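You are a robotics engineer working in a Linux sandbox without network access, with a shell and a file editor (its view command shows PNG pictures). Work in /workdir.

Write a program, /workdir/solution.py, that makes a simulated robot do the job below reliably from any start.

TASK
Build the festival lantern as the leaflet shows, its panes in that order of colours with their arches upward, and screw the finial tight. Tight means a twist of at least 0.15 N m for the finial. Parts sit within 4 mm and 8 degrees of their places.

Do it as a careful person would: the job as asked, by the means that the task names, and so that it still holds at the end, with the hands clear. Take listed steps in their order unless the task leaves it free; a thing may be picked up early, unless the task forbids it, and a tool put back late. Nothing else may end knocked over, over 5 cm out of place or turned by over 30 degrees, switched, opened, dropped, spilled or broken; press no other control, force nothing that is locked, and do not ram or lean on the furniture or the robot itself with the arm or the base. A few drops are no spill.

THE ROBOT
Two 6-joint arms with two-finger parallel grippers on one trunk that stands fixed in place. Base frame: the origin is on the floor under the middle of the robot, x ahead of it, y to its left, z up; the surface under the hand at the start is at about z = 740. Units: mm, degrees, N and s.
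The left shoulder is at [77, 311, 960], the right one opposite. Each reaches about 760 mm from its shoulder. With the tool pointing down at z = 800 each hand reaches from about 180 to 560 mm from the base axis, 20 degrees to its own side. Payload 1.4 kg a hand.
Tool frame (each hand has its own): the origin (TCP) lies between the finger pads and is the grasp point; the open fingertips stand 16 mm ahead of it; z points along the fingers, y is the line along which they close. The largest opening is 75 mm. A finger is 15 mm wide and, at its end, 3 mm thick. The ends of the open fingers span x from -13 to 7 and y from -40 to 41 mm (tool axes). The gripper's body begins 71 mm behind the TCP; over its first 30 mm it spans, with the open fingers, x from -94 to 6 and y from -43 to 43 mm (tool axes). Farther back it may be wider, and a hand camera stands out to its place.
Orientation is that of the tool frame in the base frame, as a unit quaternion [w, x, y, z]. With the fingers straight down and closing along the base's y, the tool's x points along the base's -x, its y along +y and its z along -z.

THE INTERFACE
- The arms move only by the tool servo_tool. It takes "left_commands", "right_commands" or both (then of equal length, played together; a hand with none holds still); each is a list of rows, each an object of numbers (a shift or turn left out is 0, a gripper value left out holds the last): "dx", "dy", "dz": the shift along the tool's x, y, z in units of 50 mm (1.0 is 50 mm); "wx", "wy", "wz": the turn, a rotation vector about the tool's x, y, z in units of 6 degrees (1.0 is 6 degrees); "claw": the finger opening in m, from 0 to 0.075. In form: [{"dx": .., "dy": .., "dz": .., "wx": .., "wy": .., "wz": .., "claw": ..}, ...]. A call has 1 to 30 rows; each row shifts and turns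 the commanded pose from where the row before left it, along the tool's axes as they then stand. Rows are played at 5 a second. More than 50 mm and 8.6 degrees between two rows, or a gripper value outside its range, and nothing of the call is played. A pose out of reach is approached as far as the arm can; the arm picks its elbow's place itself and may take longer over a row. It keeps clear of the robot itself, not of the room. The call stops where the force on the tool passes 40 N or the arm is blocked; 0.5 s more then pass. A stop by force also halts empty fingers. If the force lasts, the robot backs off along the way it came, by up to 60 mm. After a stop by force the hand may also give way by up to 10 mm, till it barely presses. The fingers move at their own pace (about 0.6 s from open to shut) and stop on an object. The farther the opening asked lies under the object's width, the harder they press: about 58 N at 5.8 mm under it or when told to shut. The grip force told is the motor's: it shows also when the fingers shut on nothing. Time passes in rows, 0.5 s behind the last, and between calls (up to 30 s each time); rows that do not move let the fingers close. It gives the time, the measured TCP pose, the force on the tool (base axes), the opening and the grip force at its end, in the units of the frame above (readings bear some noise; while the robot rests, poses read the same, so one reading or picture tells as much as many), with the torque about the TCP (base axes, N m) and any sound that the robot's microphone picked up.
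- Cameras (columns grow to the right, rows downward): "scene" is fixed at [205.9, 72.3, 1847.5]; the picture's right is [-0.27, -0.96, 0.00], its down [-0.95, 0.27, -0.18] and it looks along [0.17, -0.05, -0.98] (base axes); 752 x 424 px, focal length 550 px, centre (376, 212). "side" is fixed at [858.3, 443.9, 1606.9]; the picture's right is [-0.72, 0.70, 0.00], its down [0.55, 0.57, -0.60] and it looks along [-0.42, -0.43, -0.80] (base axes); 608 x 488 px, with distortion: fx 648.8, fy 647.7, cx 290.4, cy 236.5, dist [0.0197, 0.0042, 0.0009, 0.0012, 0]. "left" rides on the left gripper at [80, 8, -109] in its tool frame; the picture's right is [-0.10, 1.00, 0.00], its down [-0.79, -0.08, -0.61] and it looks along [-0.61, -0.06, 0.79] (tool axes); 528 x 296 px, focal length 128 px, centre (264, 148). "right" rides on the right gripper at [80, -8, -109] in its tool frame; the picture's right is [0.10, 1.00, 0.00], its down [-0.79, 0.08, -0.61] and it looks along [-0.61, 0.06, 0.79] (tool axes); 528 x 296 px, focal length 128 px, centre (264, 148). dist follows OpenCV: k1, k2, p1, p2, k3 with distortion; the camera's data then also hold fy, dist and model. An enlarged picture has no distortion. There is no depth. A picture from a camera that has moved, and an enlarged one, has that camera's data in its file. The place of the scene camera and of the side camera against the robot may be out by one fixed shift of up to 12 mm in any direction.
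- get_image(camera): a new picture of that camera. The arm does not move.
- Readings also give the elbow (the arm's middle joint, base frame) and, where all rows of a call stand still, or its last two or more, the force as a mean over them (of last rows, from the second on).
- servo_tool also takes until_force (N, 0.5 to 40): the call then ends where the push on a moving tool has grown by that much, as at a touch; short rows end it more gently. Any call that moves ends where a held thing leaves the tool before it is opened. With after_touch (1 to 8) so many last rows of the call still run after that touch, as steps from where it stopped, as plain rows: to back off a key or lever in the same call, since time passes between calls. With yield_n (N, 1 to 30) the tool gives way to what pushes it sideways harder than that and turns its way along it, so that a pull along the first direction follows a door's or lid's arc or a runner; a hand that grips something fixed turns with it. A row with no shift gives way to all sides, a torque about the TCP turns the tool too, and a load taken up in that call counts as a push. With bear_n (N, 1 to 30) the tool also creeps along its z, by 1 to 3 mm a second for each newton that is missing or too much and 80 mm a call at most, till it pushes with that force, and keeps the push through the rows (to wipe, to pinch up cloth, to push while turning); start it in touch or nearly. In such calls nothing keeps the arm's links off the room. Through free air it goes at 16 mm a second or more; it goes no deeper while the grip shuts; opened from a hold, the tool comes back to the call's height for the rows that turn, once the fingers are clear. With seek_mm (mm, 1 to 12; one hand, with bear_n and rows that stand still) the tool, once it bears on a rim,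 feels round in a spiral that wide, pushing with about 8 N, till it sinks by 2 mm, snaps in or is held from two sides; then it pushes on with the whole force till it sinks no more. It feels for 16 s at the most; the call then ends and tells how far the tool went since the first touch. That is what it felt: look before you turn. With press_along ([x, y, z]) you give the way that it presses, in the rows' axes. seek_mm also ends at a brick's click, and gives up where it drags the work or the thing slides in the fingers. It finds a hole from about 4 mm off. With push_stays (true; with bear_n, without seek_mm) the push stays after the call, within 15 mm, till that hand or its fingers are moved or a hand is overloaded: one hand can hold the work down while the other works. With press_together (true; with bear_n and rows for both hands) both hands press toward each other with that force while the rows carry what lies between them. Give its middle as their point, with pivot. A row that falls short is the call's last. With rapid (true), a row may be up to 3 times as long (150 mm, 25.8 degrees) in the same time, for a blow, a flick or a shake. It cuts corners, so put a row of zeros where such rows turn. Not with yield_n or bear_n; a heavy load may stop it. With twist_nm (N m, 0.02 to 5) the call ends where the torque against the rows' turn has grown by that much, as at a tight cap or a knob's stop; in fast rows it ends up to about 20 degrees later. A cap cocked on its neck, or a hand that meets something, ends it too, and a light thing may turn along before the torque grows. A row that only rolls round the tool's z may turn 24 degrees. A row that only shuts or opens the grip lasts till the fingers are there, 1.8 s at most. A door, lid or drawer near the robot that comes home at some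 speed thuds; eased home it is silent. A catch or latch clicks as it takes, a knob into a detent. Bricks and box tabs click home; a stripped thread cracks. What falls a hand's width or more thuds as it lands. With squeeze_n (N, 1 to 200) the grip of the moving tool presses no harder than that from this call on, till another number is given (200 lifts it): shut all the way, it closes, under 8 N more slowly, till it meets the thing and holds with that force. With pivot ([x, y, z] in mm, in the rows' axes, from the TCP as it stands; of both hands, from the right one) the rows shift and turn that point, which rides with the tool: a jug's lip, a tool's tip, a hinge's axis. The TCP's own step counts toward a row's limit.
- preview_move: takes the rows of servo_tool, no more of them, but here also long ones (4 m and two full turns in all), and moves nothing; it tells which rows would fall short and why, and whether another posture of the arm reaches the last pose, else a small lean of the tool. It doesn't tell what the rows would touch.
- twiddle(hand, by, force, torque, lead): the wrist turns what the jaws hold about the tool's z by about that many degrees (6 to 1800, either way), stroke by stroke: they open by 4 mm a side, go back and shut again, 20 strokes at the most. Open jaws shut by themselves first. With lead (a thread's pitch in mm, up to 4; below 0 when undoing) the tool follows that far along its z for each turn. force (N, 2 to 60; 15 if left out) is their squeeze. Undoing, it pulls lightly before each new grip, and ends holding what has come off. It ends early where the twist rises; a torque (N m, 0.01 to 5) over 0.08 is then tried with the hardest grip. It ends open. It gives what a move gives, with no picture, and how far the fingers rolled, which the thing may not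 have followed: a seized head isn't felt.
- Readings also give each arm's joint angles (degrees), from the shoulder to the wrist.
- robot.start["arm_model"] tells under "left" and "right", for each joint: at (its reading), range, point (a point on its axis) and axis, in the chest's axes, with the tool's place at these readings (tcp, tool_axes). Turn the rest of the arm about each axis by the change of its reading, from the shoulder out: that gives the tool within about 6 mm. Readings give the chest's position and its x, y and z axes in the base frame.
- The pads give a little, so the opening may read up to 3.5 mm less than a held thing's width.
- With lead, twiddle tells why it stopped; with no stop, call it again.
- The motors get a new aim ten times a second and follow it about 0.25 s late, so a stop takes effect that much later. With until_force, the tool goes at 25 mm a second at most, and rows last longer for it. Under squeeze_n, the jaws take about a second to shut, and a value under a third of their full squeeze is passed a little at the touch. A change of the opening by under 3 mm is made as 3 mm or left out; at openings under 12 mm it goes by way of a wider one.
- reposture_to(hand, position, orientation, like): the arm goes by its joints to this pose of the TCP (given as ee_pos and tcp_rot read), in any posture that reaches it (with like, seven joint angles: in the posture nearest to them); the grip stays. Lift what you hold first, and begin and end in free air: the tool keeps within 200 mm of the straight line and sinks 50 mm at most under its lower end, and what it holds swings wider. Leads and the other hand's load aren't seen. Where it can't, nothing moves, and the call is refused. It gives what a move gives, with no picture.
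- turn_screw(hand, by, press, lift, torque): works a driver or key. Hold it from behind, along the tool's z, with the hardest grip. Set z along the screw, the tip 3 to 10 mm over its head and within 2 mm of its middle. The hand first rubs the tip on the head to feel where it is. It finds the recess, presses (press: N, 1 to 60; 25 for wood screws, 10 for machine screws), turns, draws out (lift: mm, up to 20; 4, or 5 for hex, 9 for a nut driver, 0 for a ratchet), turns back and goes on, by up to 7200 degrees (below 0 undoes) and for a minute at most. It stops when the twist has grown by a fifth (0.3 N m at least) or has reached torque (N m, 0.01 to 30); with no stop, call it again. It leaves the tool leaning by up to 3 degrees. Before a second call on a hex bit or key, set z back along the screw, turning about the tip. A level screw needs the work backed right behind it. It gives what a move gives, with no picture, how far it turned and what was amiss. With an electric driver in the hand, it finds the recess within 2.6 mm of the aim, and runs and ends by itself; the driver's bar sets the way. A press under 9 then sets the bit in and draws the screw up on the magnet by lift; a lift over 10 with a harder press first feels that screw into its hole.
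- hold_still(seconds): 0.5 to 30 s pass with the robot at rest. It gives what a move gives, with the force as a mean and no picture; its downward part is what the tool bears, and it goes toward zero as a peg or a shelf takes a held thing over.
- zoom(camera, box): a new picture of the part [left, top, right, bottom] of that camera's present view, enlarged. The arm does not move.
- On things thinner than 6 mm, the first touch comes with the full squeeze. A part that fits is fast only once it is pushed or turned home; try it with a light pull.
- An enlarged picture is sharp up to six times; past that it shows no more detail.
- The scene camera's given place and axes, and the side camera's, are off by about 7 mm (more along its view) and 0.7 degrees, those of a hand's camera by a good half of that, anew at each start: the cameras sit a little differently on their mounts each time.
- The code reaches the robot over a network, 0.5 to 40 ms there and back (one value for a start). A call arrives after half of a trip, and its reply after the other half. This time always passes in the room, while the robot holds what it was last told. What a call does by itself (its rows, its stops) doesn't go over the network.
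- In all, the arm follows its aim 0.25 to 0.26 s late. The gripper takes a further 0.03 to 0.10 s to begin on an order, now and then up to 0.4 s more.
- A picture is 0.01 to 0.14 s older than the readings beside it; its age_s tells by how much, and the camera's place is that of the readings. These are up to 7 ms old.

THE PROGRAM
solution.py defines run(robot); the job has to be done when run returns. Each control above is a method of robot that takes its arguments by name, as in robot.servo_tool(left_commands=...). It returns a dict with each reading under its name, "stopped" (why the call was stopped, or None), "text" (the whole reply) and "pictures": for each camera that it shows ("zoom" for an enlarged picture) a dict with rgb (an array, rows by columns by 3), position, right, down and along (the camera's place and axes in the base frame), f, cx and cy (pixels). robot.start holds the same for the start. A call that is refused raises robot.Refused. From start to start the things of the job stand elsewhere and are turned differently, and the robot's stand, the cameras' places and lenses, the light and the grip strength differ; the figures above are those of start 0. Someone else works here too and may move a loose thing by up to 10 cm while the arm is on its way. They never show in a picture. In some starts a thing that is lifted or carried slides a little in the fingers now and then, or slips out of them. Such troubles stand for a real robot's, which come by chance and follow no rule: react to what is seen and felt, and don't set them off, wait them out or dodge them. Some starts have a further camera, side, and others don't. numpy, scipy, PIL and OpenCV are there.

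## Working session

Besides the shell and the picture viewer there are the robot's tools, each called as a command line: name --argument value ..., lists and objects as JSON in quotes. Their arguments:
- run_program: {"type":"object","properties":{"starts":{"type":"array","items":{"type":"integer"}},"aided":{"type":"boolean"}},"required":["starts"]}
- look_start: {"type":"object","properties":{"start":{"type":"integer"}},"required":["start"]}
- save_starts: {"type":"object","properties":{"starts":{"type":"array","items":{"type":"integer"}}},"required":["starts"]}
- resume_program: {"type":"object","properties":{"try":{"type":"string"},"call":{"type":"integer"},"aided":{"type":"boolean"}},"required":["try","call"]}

Start 0 reads:
time_s: 0.0
left_ee_pos: [263.2, 458.7, 968.5]
left_tcp_rot: [-0.001, -0.001, 1.0, 0.003]
left_ft_force: [1.1, 0.5, -0.2]
left_torque: [0.0, -0.01, 0.05]
left_finger_gap: 75.0
left_gripper_force: 0.1
left_joint angles: [-32.5, 4.6, 0.0, 102.4, 72.8, 90.4, -32.4]
left_elbow: [95.1, 322.0, 1223.1]
right_ee_pos: [303.8, -138.1, 994.1]
right_tcp_rot: [0.0, -0.002, 1.0, 0.002]
right_ft_force: [0.0, 0.2, 0.8]
right_torque: [0.0, 0.02, 0.01]
right_finger_gap: 75.0
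right_gripper_force: 0.1
right_joint angles: [29.2, 12.7, 0.0, 87.2, 79.9, 89.7, 29.1]
right_elbow: [128.1, -262.0, 1218.0]
chest position: [0.1, -0.0, 959.9]
chest axes: [[1.0, 0.0, 0.0], [0.0, 1.0, 0.0], [0.0, 0.0, 1.0]]
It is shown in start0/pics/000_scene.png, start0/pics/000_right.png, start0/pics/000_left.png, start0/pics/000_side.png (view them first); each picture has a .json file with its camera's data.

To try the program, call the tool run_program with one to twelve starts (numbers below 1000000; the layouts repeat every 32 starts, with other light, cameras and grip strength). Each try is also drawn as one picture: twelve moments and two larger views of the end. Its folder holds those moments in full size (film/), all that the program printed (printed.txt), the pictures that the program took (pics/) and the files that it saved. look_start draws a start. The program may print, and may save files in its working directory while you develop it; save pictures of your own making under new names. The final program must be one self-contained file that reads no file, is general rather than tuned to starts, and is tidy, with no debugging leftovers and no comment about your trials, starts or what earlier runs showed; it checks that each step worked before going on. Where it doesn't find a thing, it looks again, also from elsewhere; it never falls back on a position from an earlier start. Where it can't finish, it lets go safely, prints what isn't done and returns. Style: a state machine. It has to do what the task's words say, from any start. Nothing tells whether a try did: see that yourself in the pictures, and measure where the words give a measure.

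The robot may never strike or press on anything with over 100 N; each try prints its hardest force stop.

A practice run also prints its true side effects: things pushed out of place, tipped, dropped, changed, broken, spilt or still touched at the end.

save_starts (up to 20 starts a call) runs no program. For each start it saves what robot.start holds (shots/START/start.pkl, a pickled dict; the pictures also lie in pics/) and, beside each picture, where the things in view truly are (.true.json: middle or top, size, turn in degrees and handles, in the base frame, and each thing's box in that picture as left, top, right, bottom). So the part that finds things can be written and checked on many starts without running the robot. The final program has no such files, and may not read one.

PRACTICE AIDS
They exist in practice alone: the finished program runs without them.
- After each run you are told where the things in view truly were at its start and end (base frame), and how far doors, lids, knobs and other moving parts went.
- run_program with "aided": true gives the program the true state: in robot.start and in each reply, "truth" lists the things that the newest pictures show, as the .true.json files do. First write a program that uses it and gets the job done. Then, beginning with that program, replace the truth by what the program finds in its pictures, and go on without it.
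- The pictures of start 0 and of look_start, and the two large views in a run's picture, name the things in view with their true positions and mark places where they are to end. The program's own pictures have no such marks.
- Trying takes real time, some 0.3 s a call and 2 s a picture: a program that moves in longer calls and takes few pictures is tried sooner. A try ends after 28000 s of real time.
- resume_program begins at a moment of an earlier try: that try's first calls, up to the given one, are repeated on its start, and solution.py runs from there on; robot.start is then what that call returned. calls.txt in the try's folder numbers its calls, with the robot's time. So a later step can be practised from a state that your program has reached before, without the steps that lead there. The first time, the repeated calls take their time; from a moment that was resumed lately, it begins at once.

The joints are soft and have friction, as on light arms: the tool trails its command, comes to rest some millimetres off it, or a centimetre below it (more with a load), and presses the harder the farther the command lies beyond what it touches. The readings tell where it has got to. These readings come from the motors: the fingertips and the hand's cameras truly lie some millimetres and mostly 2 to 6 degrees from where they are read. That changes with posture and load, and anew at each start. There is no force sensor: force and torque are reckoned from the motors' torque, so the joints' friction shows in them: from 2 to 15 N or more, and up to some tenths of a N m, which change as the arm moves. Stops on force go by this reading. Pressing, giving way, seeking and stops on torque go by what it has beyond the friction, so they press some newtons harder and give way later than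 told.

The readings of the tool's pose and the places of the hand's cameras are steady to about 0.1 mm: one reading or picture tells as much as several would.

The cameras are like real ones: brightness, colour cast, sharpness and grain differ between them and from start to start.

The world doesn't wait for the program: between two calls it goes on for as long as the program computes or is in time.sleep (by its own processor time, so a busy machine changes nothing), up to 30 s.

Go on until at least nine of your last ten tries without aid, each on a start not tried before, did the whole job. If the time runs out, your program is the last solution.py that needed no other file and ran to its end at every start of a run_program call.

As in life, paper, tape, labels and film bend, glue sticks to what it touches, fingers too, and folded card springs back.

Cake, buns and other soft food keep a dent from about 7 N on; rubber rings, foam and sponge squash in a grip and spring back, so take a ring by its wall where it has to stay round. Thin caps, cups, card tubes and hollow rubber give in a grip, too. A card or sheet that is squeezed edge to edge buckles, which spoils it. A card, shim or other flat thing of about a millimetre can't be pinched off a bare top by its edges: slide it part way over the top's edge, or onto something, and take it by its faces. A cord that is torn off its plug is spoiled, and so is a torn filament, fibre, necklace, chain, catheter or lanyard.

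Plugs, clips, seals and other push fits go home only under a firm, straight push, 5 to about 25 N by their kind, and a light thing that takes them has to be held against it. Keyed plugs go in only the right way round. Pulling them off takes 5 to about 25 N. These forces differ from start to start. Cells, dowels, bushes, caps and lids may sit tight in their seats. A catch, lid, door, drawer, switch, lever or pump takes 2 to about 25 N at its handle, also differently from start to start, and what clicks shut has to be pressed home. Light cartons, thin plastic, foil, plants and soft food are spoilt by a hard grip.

```bash
cd /workdir && ls -laR . | head -60 && cat start0/pics/*.json && nproc && python3 -V && python3 -c "import cv2, numpy, scipy; print(cv2.__version__, numpy.__version__, scipy.__version__)"
```

```text
.:
total 16
drwxr-xr-x  4 agent agent 4096 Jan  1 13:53 .
drwxr-xr-x 22 root  root  4096 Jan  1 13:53 ..
drwxr-xr-x  2 agent agent 4096 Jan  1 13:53 pics
drwxr-xr-x  3 agent agent 4096 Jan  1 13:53 start0

./pics:
total 8
drwxr-xr-x 2 agent agent 4096 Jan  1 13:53 .
drwxr-xr-x 4 agent agent 4096 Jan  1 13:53 ..

./start0:
total 12
drwxr-xr-x 3 agent agent 4096 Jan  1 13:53 .
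drwxr-xr-x 4 agent agent 4096 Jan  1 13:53 ..
drwxr-xr-x 2 agent agent 4096 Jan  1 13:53 pics

./start0/pics:
total 1340
drwxr-xr-x 2 agent agent   4096 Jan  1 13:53 .
drwxr-xr-x 3 agent agent   4096 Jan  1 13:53 ..
-rw-r--r-- 1 agent agent    197 Jan  1  1970 000_left.json
-rw-r--r-- 1 agent agent 236988 Jan  1  1970 000_left.png
-rw-r--r-- 1 agent agent    196 Jan  1  1970 000_right.json
-rw-r--r-- 1 agent agent 248341 Jan  1  1970 000_right.png
-rw-r--r-- 1 agent agent    195 Jan  1  1970 000_scene.json
-rw-r--r-- 1 agent agent 427464 Jan  1  1970 000_scene.png
-rw-r--r-- 1 agent agent    271 Jan  1  1970 000_side.json
-rw-r--r-- 1 agent agent 429408 Jan  1  1970 000_side.png
{"position": [182.9, 466.0, 1077.6], "right": [0.0951, 0.9955, 0.0068], "down": [0.7886, -0.0795, 0.6097], "along": [0.6076, -0.0527, -0.7925], "f": 128.5, "cx": 264.0, "cy": 148.0, "age_s": 0.089}{"position": [223.4, -146.3, 1103.4], "right": [-0.1016, 0.9948, 0.0051], "down": [0.787, 0.0772, 0.6122], "along": [0.6086, 0.0663, -0.7907], "f": 128.5, "cx": 264.0, "cy": 148.0, "age_s": 0.106}{"position": [205.9, 72.3, 1847.5], "right": [-0.2692, -0.9631, 0.0], "down": [-0.9481, 0.265, -0.1759], "along": [0.1694, -0.0474, -0.9844], "f": 550.5, "cx": 376.0, "cy": 212.0, "age_s": 0.091}{"position": [858.3, 443.9, 1606.9], "right": [-0.7183, 0.6957, 0.0], "down": [0.5539, 0.572, -0.605], "along": [-0.4209, -0.4346, -0.7962], "f": 648.8, "cx": 290.4, "cy": 236.5, "fy": 647.7, "dist": [0.0197, 0.0042, 0.0009, 0.0012, 0], "model": "radial", "age_s": 0.088}2
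Python 3.13.15
4.12.0 2.3.5 1.16.1
```

View /workdir/start0/pics/000_scene.png

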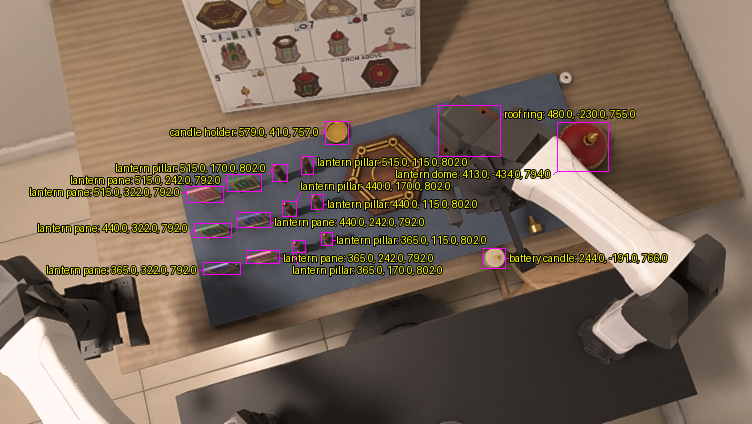

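View /workdir/start0/pics/000_side.png

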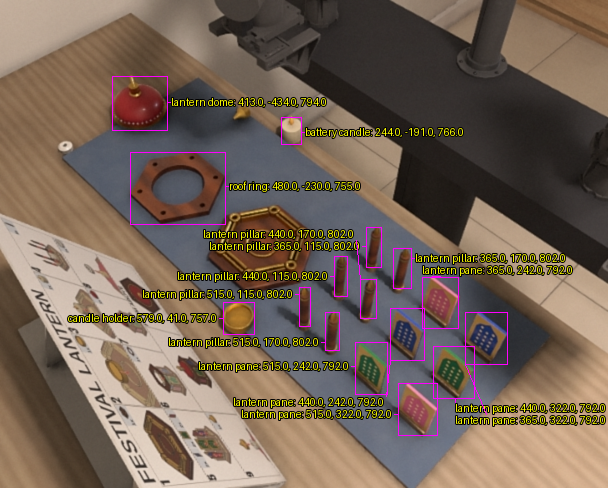

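View /workdir/start0/pics/000_left.png

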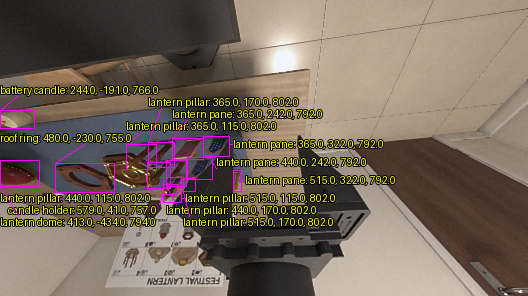

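View /workdir/start0/pics/000_right.png

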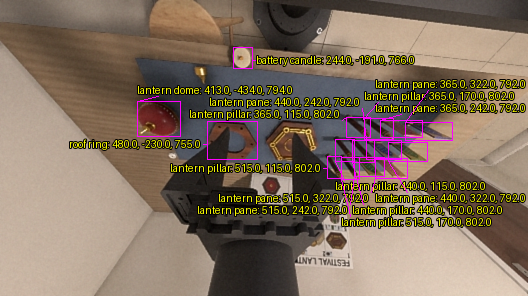

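save_starts --starts '[0,1,2,3,4,5,6,7,8,9,10,11]'

```text
shots/0: start.pkl, pics/000_scene.true.json, pics/000_right.true.json, pics/000_left.true.json, pics/000_side.true.json
shots/1: start.pkl, pics/000_scene.true.json, pics/000_right.true.json, pics/000_left.true.json, pics/000_side.true.json
shots/2: start.pkl, pics/000_scene.true.json, pics/000_right.true.json, pics/000_left.true.json, pics/000_side.true.json
shots/3: start.pkl, pics/000_scene.true.json, pics/000_right.true.json, pics/000_left.true.json, pics/000_side.true.json
shots/4: start.pkl, pics/000_scene.true.json, pics/000_right.true.json, pics/000_left.true.json, pics/000_side.true.json
shots/5: start.pkl, pics/000_scene.true.json, pics/000_right.true.json, pics/000_left.true.json, pics/000_side.true.json
shots/6: start.pkl, pics/000_scene.true.json, pics/000_right.true.json, pics/000_left.true.json, pics/000_side.true.json
shots/7: start.pkl, pics/000_scene.true.json, pics/000_right.true.json, pics/000_left.true.json, pics/000_side.true.json
shots/8: start.pkl, pics/000_scene.true.json, pics/000_right.true.json, pics/000_left.true.json, pics/000_side.true.json
shots/9: start.pkl, pics/000_scene.true.json, pics/000_right.true.json, pics/000_left.true.json, pics/000_side.true.json
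shots/10: start.pkl, pics/000_scene.true.json, pics/000_right.true.json, pics/000_left.true.json, pics/000_side.true.json
shots/11: start.pkl, pics/000_scene.true.json, pics/000_right.true.json, pics/000_left.true.json, pics/000_side.true.json
```

```bash
cd /workdir && cat > solution.py <<'EOF'
import numpy as np, pickle
def run(robot):
    s = robot.start
    for k,v in s.items():
        if k not in ('pictures',): print(k, repr(v)[:3000])
    print(dir(robot))
    for cam in s['pictures']:
        print(cam, {k:v for k,v in s['pictures'][cam].items() if k!='rgb'})
    r = robot.zoom(camera='scene', box=[190,0,430,130])
    print(r['text'])
    print({k:v for k,v in r['pictures']['zoom'].items() if k!='rgb'}, r['pictures']['zoom']['rgb'].shape)
    r = robot.zoom(camera='scene', box=[320,110,450,230])
    r = robot.zoom(camera='scene', box=[180,150,340,290])
    r = robot.zoom(camera='side', box=[0,200,290,488])
    r = robot.zoom(camera='side', box=[190,190,330,330])
    r = robot.zoom(camera='side', box=[340,260,520,440])
    r = robot.zoom(camera='side', box=[280,210,430,360])
    r = robot.zoom(camera='side', box=[50,60,250,230])
    r = robot.zoom(camera='side', box=[220,80,320,160])
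    r = robot.zoom(camera='left', box=[100,210,240,296])
    r = robot.zoom(camera='right', box=[200,100,330,180])
EOF
```

```text
(no output)
```

run_program --starts '[0]' --aided true

```text
start 0: the program ran to its end; ended at 0 s after 11 calls; force stops 0; side effects: none; picture: runs/002_start0/film.png
truly, at the start (base frame, mm): lantern pillar middle [365.0, 115.0, 802.0], turned -90.0 degrees; lantern pane middle [365.0, 242.0, 792.0], turned -90.0 degrees; lantern pillar middle [440.0, 115.0, 802.0], turned -90.0 degrees; lantern pane middle [440.0, 322.0, 792.0], turned -90.0 degrees; lantern pillar middle [515.0, 115.0, 802.0], turned -90.0 degrees; lantern pane middle [440.0, 242.0, 792.0], turned -90.0 degrees; lantern pillar middle [365.0, 170.0, 802.0], turned -90.0 degrees; lantern pane middle [515.0, 322.0, 792.0], turned -90.0 degrees; lantern pillar middle [440.0, 170.0, 802.0], turned -90.0 degrees; lantern pane middle [515.0, 242.0, 792.0], turned -90.0 degrees; lantern pillar middle [515.0, 170.0, 802.0], turned -90.0 degrees; lantern pane middle [365.0, 322.0, 792.0], turned -90.0 degrees; candle holder middle [579.0, 41.0, 757.0], turned 87.0 degrees; battery candle middle [244.0, -191.0, 766.0], turned -164.0 degrees; roof ring middle [480.0, -230.0, 755.0], turned -90.0 degrees; lantern dome middle [413.0, -434.0, 794.0], turned 62.0 degrees
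truly, at the end (base frame, mm): lantern pillar middle [365.0, 115.0, 802.0], turned -90.0 degrees; lantern pane middle [365.0, 242.0, 792.0], turned -90.0 degrees; lantern pillar middle [440.0, 115.0, 802.0], turned -90.0 degrees; lantern pane middle [440.0, 322.0, 792.0], turned -90.0 degrees; lantern pillar middle [515.0, 115.0, 802.0], turned -90.0 degrees; lantern pane middle [440.0, 242.0, 792.0], turned -90.0 degrees; lantern pillar middle [365.0, 170.0, 802.0], turned -90.0 degrees; lantern pane middle [515.0, 322.0, 792.0], turned -90.0 degrees; lantern pillar middle [440.0, 170.0, 802.0], turned -90.0 degrees; lantern pane middle [515.0, 242.0, 792.0], turned -90.0 degrees; lantern pillar middle [515.0, 170.0, 802.0], turned -90.0 degrees; lantern pane middle [365.0, 322.0, 792.0], turned -90.0 degrees; candle holder middle [579.0, 41.0, 757.0], turned 87.0 degrees; battery candle middle [244.0, -191.0, 766.0], turned -164.0 degrees; roof ring middle [480.0, -230.0, 755.0], turned -90.0 degrees; lantern dome middle [413.0, -434.0, 794.0], turned 62.0 degrees
12.71, 0.0, 87.22, 79.95, 89.73, 29.07], 'range': [[-148.0, 173.0], [-88.0, 118.0], [0.0, 0.0], [2.0, 175.0], [-88.0, 88.0], [2.0, 178.0], [-118.0, 118.0]], 'point': [[60.0, -300.0, -40.9], [77.4, -290.2, 0.0], [77.4, -290.2, 0.0], [128.1, -261.8, 257.5], [347.7, -138.8, 274.3], [382.3, -119.5, 200.4], [347.8, -138.6, 165.0]], 'axis': [[0.0, 0.0, 1.0], [-0.4886, 0.8725, 0.0], [0.0, 0.0, 0.0], [-0.4886, 0.8725, 0.0], [-0.4886, 0.8725, 0.0], [-0.8725, -0.4886, -0.002], [-0.0005, 0.0051, -1.0]], 'slides': [False, False, False, False, False, False, False], 'tcp': [303.8, -138.1, 34.1], 'tool_axes': [[-1.0, -0.0031, 0.0005], [-0.0031, 1.0, 0.0051], [-0.0005, 0.0051, -1.0]]}}
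['Refused', '__class__', '__copy__', '__deepcopy__', '__delattr__', '__dict__', '__dir__', '__doc__', '__eq__', '__firstlineno__', '__format__', '__ge__', '__getattr__', '__getattribute__', '__getstate__', '__gt__', '__hash__', '__init__', '__init_subclass__', '__le__', '__lt__', '__module__', '__ne__', '__new__', '__reduce__', '__reduce_ex__', '__repr__', '__setattr__', '__sizeof__', '__static_attributes__', '__str__', '__subclasshook__', '__weakref__', '_answer', '_n', 'start']
scene {'position': array([ 205.9,   72.3, 1847.5]), 'right': array([-0.2692, -0.9631,  0.    ]), 'down': array([-0.9481,  0.265 , -0.1759]), 'along': array([ 0.1694, -0.0474, -0.9844]), 'f': 550.5, 'cx': 376.0, 'cy': 212.0, 'age_s': 0.091}
right {'position': array([ 223.4, -146.3, 1103.4]), 'right': array([-0.1016,  0.9948,  0.0051]), 'down': array([0.787 , 0.0772, 0.6122]), 'along': array([ 0.6086,  0.0663, -0.7907]), 'f': 128.5, 'cx': 264.0, 'cy': 148.0, 'age_s': 0.106}
left {'position': array([ 182.9,  466. , 1077.6]), 'right': array([0.0951, 0.9955, 0.0068]), 'down': array([ 0.7886, -0.0795,  0.6097]), 'along': array([ 0.6076, -0.0527, -0.7925]), 'f': 128.5, 'cx': 264.0, 'cy': 148.0, 'age_s': 0.089}
side {'position': array([ 858.3,  443.9, 1606.9]), 'right': array([-0.7183,  0.6957,  0.    ]), 'down': array([ 0.5539,  0.572 , -0.605 ]), 'along': array([-0.4209, -0.4346, -0.7962]), 'f': 648.8, 'cx': 290.4, 'cy': 236.5, 'fy': 647.7, 'dist': array([0.0197, 0.0042, 0.0009, 0.0012, 0.    ]), 'model': 'radial', 'age_s': 0.088}
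3.13 times; it has an f, cx and cy of its own
{'position': array([ 205.9,   72.3, 1847.5]), 'right': array([-0.2692, -0.9631,  0.    ]), 'down': array([-0.9481,  0.265 , -0.1759]), 'along': array([ 0.1694, -0.0474, -0.9844]), 'f': 1724.8, 'cx': 582.8, 'cy': 664.3, 'age_s': 0.098} (424, 752, 3)
```

```bash
cd /workdir && ls -R runs | head -60; cat runs/002_start0/printed.txt | cut -c1-2500; cat runs/002_start0/calls.txt; cat shots/0/pics/000_scene.true.json
```

```text
runs:
002_start0

runs/002_start0:
calls.txt
film
film.png
pics
printed.txt
solution.py

runs/002_start0/film:
00_0s.png
01_0s.png
02_0s.png
03_0s.png
04_0s.png
05_0s.png
06_0s.png
07_0s.png
08_0s.png
09_0s.png
10_0s.png
11_0s.png

runs/002_start0/pics:
000_left.json
000_left.png
000_right.json
000_right.png
000_scene.json
000_scene.png
000_side.json
000_side.png
001_zoom.json
001_zoom.png
002_zoom.json
002_zoom.png
003_zoom.json
003_zoom.png
004_zoom.json
004_zoom.png
005_zoom.json
005_zoom.png
006_zoom.json
006_zoom.png
007_zoom.json
007_zoom.png
008_zoom.json
008_zoom.png
009_zoom.json
009_zoom.png
010_zoom.json
010_zoom.png
011_zoom.json
011_zoom.png
stopped None
text 'time_s: 0.0\nleft_ee_pos: [263.2, 458.7, 968.5]\nleft_tcp_rot: [-0.001, -0.001, 1.0, 0.003]\nleft_ft_force: [1.1, 0.5, -0.2]\nleft_torque: [0.0, -0.01, 0.05]\nleft_finger_gap: 75.0\nleft_gripper_force: 0.1\nleft_joint angles: [-32.5, 4.6, 0.0, 102.4, 72.8, 90.4, -32.4]\nleft_elbow: [95.1, 322.0, 1223.1]\nright_ee_pos: [303.8, -138.1, 994.1]\nright_tcp_rot: [0.0, -0.002, 1.0, 0.002]\nright_ft_force: [0.0, 0.2, 0.8]\nright_torque: [0.0, 0.02, 0.01]\nright_finger_gap: 75.0\nright_gripper_force: 0.1\nright_joint angles: [29.2, 12.7, 0.0, 87.2, 79.9, 89.7, 29.1]\nright_elbow: [128.1, -262.0, 1218.0]\nchest position: [0.1, -0.0, 959.9]\nchest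 axes: [[1.0, 0.0, 0.0], [0.0, 1.0, 0.0], [0.0, 0.0, 1.0]]'
time_s 0.0
left_ee_pos [263.2, 458.7, 968.5]
left_tcp_rot [-0.001, -0.001, 1.0, 0.003]
left_ft_force [1.1, 0.5, -0.2]
left_torque [0.0, -0.01, 0.05]
left_finger_gap 75.0
left_gripper_force 0.1
left_joint angles [-32.5, 4.6, 0.0, 102.4, 72.8, 90.4, -32.4]
left_elbow [95.1, 322.0, 1223.1]
right_ee_pos [303.8, -138.1, 994.1]
right_tcp_rot [0.0, -0.002, 1.0, 0.002]
right_ft_force [0.0, 0.2, 0.8]
right_torque [0.0, 0.02, 0.01]
right_finger_gap 75.0
right_gripper_force 0.1
right_joint angles [29.2, 12.7, 0.0, 87.2, 79.9, 89.7, 29.1]
right_elbow [128.1, -262.0, 1218.0]
chest position [0.1, -0.0, 959.9]
chest axes [[1.0, 0.0, 0.0], [0.0, 1.0, 0.0], [0.0, 0.0, 1.0]]
truth [{'name': 'lantern pillar', 'centre': [365.0, 115.0, 802.0], 'size': [15.0, 15.0, 106.0], 'yaw': -90.0, 'tilt': 0, 'foot_top_z': [749.0, 855.0]}, {'name': 'lantern pane', 'centre': [365.0, 242.0, 792.0], 'size': [47.0, 4.0, 86.0], 'yaw': -90.0, 'tilt': 0, 'foot_top_z': [749.0, 835.0]}, {'name': 'lantern pillar', 'centre': [440.0, 115.0, 802.0], 'size': [15.0, 15.0, 106.0], 'yaw': -90.0, 'tilt': 0, 'foot_top_z': [749.0, 855.0]}, {'name': 'lantern pane', 'centre': [440.0, 322.0, 792.0], 'size': [47.0, 4.0, 86.0], 'yaw': -90.0, 'tilt': 0, 'foot_top_z': [749.0, 835.0]}, {'name': 'lantern pillar', 'centre': [515.0, 115.0, 802.0], 'size': [15.0, 15.0, 106.0], 'yaw': -90.0, 'tilt': 0, 'foot_top_z': [749.0, 855.0]}, {'name': 'lantern pane', 'centre': [440.0, 242.0, 792.0], 'size': [47.0, 4.0, 86.0], 'yaw': -90.0, 'tilt': 0, 'foot_top_z': [749.0, 835.0]}, {'name': 'lantern pillar', 'centre': [365.0, 170.0, 802.0], 'size': [15.0, 15.0, 106.0], 'yaw': -90.0, 'tilt': 0, 'foot_top_z': [749.0, 855.0]}, {'name': 'lantern pane', 'centre': [515.0, 322.0, 792.0], 'size':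 [47.0, 4.0, 86.0], 'yaw': -90.0, 'tilt': 0, 'foot_top_z': [749.0, 835.0]}, {'name': 'lantern pillar', 'centre': [440.0, 170.0, 802.0], 'size': [15.0, 15.0, 106.0], 'yaw': -90.0, 'tilt': 0, 'foot_top_z': [749.0, 855.0]}, {'name': 'lantern pane', 'centre': [515.0, 242.0, 792.0], 'size': [47.0, 4.0, 86.0], 'yaw': -90.0, 'tilt': 0, 'foot_top_z': [749.0, 835.0]}, {'name': 'lantern pillar', 'centre': [515.0, 170.0, 802.0], 'size': [15.0, 15.0, 106.0], 'yaw': -90.0, 'tilt': 0, 'foot_top_z': [749.0, 855.0]}, {'name': 'lantern pane', 'centre': [365.0, 322.0, 792.0], 'size': [47.0, 4.0, 86.0], 'yaw': -90.0, 'tilt': 0, 'foot_top_z': [749.0, 835.0]}, {'name': 'candle holder', 'centre': [579.0, 41.0, 757.0], 'size': [46.0, 46.0, 16.0], 'yaw': 87.0, 'tilt': 0, 'foot_top_z': [749.0, 765.0]}, {'name': 'battery candle', 'centre': [244.0, -191.0, 766.0], 'size': [38.0, 38.0, 52.0], 'yaw': -164.0, 'tilt': 0, 'foot_top_z': [740.0, 792.0]}, {'name': 'roof ring', 'centre': [480.0, -230.0, 755.0], 'size': [159.0, 142.0, 12.0], 'yaw': -90.0, 'tilt': 0, 'foot_top_z': [749.0, 761.0]}, {'name': 'lantern dome', 'centre': [413.0, -434.0, 794.0], 'size': [104.0, 104.0, 90.0], 'yaw': 62.0, 'tilt': 0, 'foot_top_z': [749.0, 839.0]}]
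arm_model {'left': {'at': [-32.48, 4.65, 0.0, 102.42, 72.84, 90.41, -32.39], 'range': [[-148.0, 173.0], [-88.0, 118.0], [0.0, 0.0], [2.0, 175.0], [-88.0, 88.0], [2.0, 178.0], [-118.0, 118.0]], 'point': [[60.0, 300.0, -40.9], [76.9, 310.7, 0.0], [76.9, 310.7, 0.0], [94.9, 322.2, 263.1], [307.4, 457.4, 248.6], [340.8, 478.7, 174.7], [307.4, 457.8, 139.3]], 'axis': [[0.0, 0.0, -1.0], [-0.537, 0.8436, 0.0], [0.0, 0.0, 0.0], [-0.537, 0.8436, 0.0], [-0.537, 0.8436, 0.0], [0.8436, 0.537, 0.0017], [0.0024, -0.007, 1.0]], 'slides': [False, False, False, False, False, False, False], 'tcp': [263.0, 458.6, 8.4], 'tool_axes': [[-1.0, -0.0016, 0.0024], [-0.0016, 1.0, 0.007], [-0.0024, 0.007, -1.0]]}, 'right': {'at': [29.25, 12.71, 0.0, 87.22, 79.95, 89.73, 29.07], 'range': [[-148.0, 173.0], [-88.0, 118.0], [0.0, 0.0], [2.0, 175.0], [-88.0, 88.0], [2.0, 178.0], [-118.0, 118.0]], 'point': [[60.0, -300.0, -40.9], [77.4, -290.2, 0.0], [77.4, -290.2, 0.0], [128.1, -261.8, 257.5], [347.7, -138.8, 274.3], [382.3, -119.5, 200.4], [347.8, -138.6, 165.0]], 'axis': [[0.0, 0.0, 1.0], [-0.4886, 0.8725, 0.0], [0.0, 0.0, 0.0], [-0.4886, 0.8725, 0.0], [-0.4886, 0.8725, 0.0], [-0.8725, -0.4886, -0.002], [-0.0005, 0.0051, -1.0]], 'slides': [False, False, False, False, False, False, False], 'tcp': [303.8, -138.1, 34.1], 'tool_axes': [[-1.0, -0.0031, 0.0005], [-0.0031, 1.0, 0.0051], [-0.0005, 0.0051, -1.0]]}}
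['Refused', '__class__', '__copy__', '__deepcopy__', '__delattr__', '__dict__', '__dir__', '__doc__', '__eq__', '__firstlineno__', '__format__', '__ge__', '__getattr__', '__getattribute__', '__getstate__', '__gt__', '__hash__', '__init__', '__init_subclass__', '__le__', '__lt__', '__module__', '__ne__', '__new__', '__reduce__', '__reduce_ex__', '__repr__', '__setattr__', '__sizeof__', '__static_attributes__', '__str__', '__subclasshook__', '__weakref__', '_answer', '_n', 'start']
scene {'position': array([ 205.9,   72.3, 1847.5]), 'right': array([-0.2692, -0.9631,  0.    ]), 'down': array([-0.9481,  0.265 , -0.1759]), 'along': array([ 0.1694, -0.0474, -0.9844]), 'f': 550.5, 'cx': 376.0, 'cy': 212.0, 'age_s': 0.091}
right {'position': array([ 223.4, -146.3, 1103.4]), 'right': array([-0.1016,  0.9948,  0.0051]), 'down': array([0.787 , 0.0772, 0.6122]), 'along': array([ 0.6086,  0.0663, -0.7907]), 'f': 128.5, 'cx': 264.0, 'cy': 148.0, 'age_s': 0.106}
left {'position': array([ 182.9,  466. , 1077.6]), 'right': array([0.0951, 0.9955, 0.0068]), 'down': array([ 0.7886, -0.0795,  0.6097]), 'along': array([ 0.6076, -0.0527, -0.7925]), 'f': 128.5, 'cx': 264.0, 'cy': 148.0, 'age_s': 0.089}
side {'position': array([ 858.3,  443.9, 1606.9]), 'right': array([-0.7183,  0.6957,  0.    ]), 'down': array([ 0.5539,  0.572 , -0.605 ]), 'along': array([-0.4209, -0.4346, -0.7962]), 'f': 648.8, 'cx': 290.4, 'cy': 236.5, 'fy': 647.7, 'dist': array([0.0197, 0.0042, 0.0009, 0.0012, 0.    ]), 'model': 'radial', 'age_s': 0.088}
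3.13 times; it has an f, cx and cy of its own
{'position': array([ 205.9,   72.3, 1847.5]), 'right': array([-0.2692, -0.9631,  0.    ]), 'down': array([-0.9481,  0.265 , -0.1759]), 'along': array([ 0.1694, -0.0474, -0.9844]), 'f': 1724.8, 'cx': 582.8, 'cy': 664.3, 'age_s': 0.098} (424, 752, 3)
1 0.0 s zoom
2 0.1 s zoom
3 0.1 s zoom
4 0.1 s zoom
5 0.1 s zoom
6 0.1 s zoom
7 0.1 s zoom
8 0.1 s zoom
9 0.1 s zoom
10 0.1 s zoom
11 0.2 s zoom
{"time_s": 0.0, "things": [{"name": "lantern pillar", "centre": [365.0, 115.0, 802.0], "size": [15.0, 15.0, 106.0], "yaw": -90.0, "tilt": 0, "foot_top_z": [749.0, 855.0], "box": [321, 232, 332, 245]}, {"name": "lantern pane", "centre": [365.0, 242.0, 792.0], "size": [47.0, 4.0, 86.0], "yaw": -90.0, "tilt": 0, "foot_top_z": [749.0, 835.0], "box": [246, 250, 279, 263]}, {"name": "lantern pillar", "centre": [440.0, 115.0, 802.0], "size": [15.0, 15.0, 106.0], "yaw": -90.0, "tilt": 0, "foot_top_z": [749.0, 855.0], "box": [311, 194, 323, 209]}, {"name": "lantern pane", "centre": [440.0, 322.0, 792.0], "size": [47.0, 4.0, 86.0], "yaw": -90.0, "tilt": 0, "foot_top_z": [749.0, 835.0], "box": [194, 223, 231, 237]}, {"name": "lantern pillar", "centre": [515.0, 115.0, 802.0], "size": [15.0, 15.0, 106.0], "yaw": -90.0, "tilt": 0, "foot_top_z": [749.0, 855.0], "box": [301, 156, 313, 174]}, {"name": "lantern pane", "centre": [440.0, 242.0, 792.0], "size": [47.0, 4.0, 86.0], "yaw": -90.0, "tilt": 0, "foot_top_z": [749.0, 835.0], "box": [236, 212, 270, 227]}, {"name": "lantern pillar", "centre": [365.0, 170.0, 802.0], "size": [15.0, 15.0, 106.0], "yaw": -90.0, "tilt": 0, "foot_top_z": [749.0, 855.0], "box": [292, 240, 305, 252]}, {"name": "lantern pane", "centre": [515.0, 322.0, 792.0], "size": [47.0, 4.0, 86.0], "yaw": -90.0, "tilt": 0, "foot_top_z": [749.0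, 835.0], "box": [186, 186, 223, 202]}, {"name": "lantern pillar", "centre": [440.0, 170.0, 802.0], "size": [15.0, 15.0, 106.0], "yaw": -90.0, "tilt": 0, "foot_top_z": [749.0, 855.0], "box": [282, 201, 296, 216]}, {"name": "lantern pane", "centre": [515.0, 242.0, 792.0], "size": [47.0, 4.0, 86.0], "yaw": -90.0, "tilt": 0, "foot_top_z": [749.0, 835.0], "box": [227, 174, 261, 191]}, {"name": "lantern pillar", "centre": [515.0, 170.0, 802.0], "size": [15.0, 15.0, 106.0], "yaw": -90.0, "tilt": 0, "foot_top_z": [749.0, 855.0], "box": [272, 164, 287, 181]}, {"name": "lantern pane", "centre": [365.0, 322.0, 792.0], "size": [47.0, 4.0, 86.0], "yaw": -90.0, "tilt": 0, "foot_top_z": [749.0, 835.0], "box": [203, 262, 240, 274]}, {"name": "candle holder", "centre": [579.0, 41.0, 757.0], "size": [46.0, 46.0, 16.0], "yaw": 87.0, "tilt": 0, "foot_top_z": [749.0, 765.0], "box": [325, 121, 348, 144]}, {"name": "battery candle", "centre": [244.0, -191.0, 766.0], "size": [38.0, 38.0, 52.0], "yaw": -164.0, "tilt": 0, "foot_top_z": [740.0, 792.0], "box": [483, 248, 505, 268]}, {"name": "roof ring", "centre": [480.0, -230.0, 755.0], "size": [159.0, 142.0, 12.0], "yaw": -90.0, "tilt": 0, "foot_top_z": [749.0, 761.0], "box": [438, 105, 500, 156]}, {"name": "lantern dome", "centre": [413.0, -434.0, 794.0], "size": [104.0, 104.0, 90.0], "yaw": 62.0, "tilt": 0, "foot_top_z": [749.0, 839.0], "box": [557, 122, 608, 171]}]}
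```

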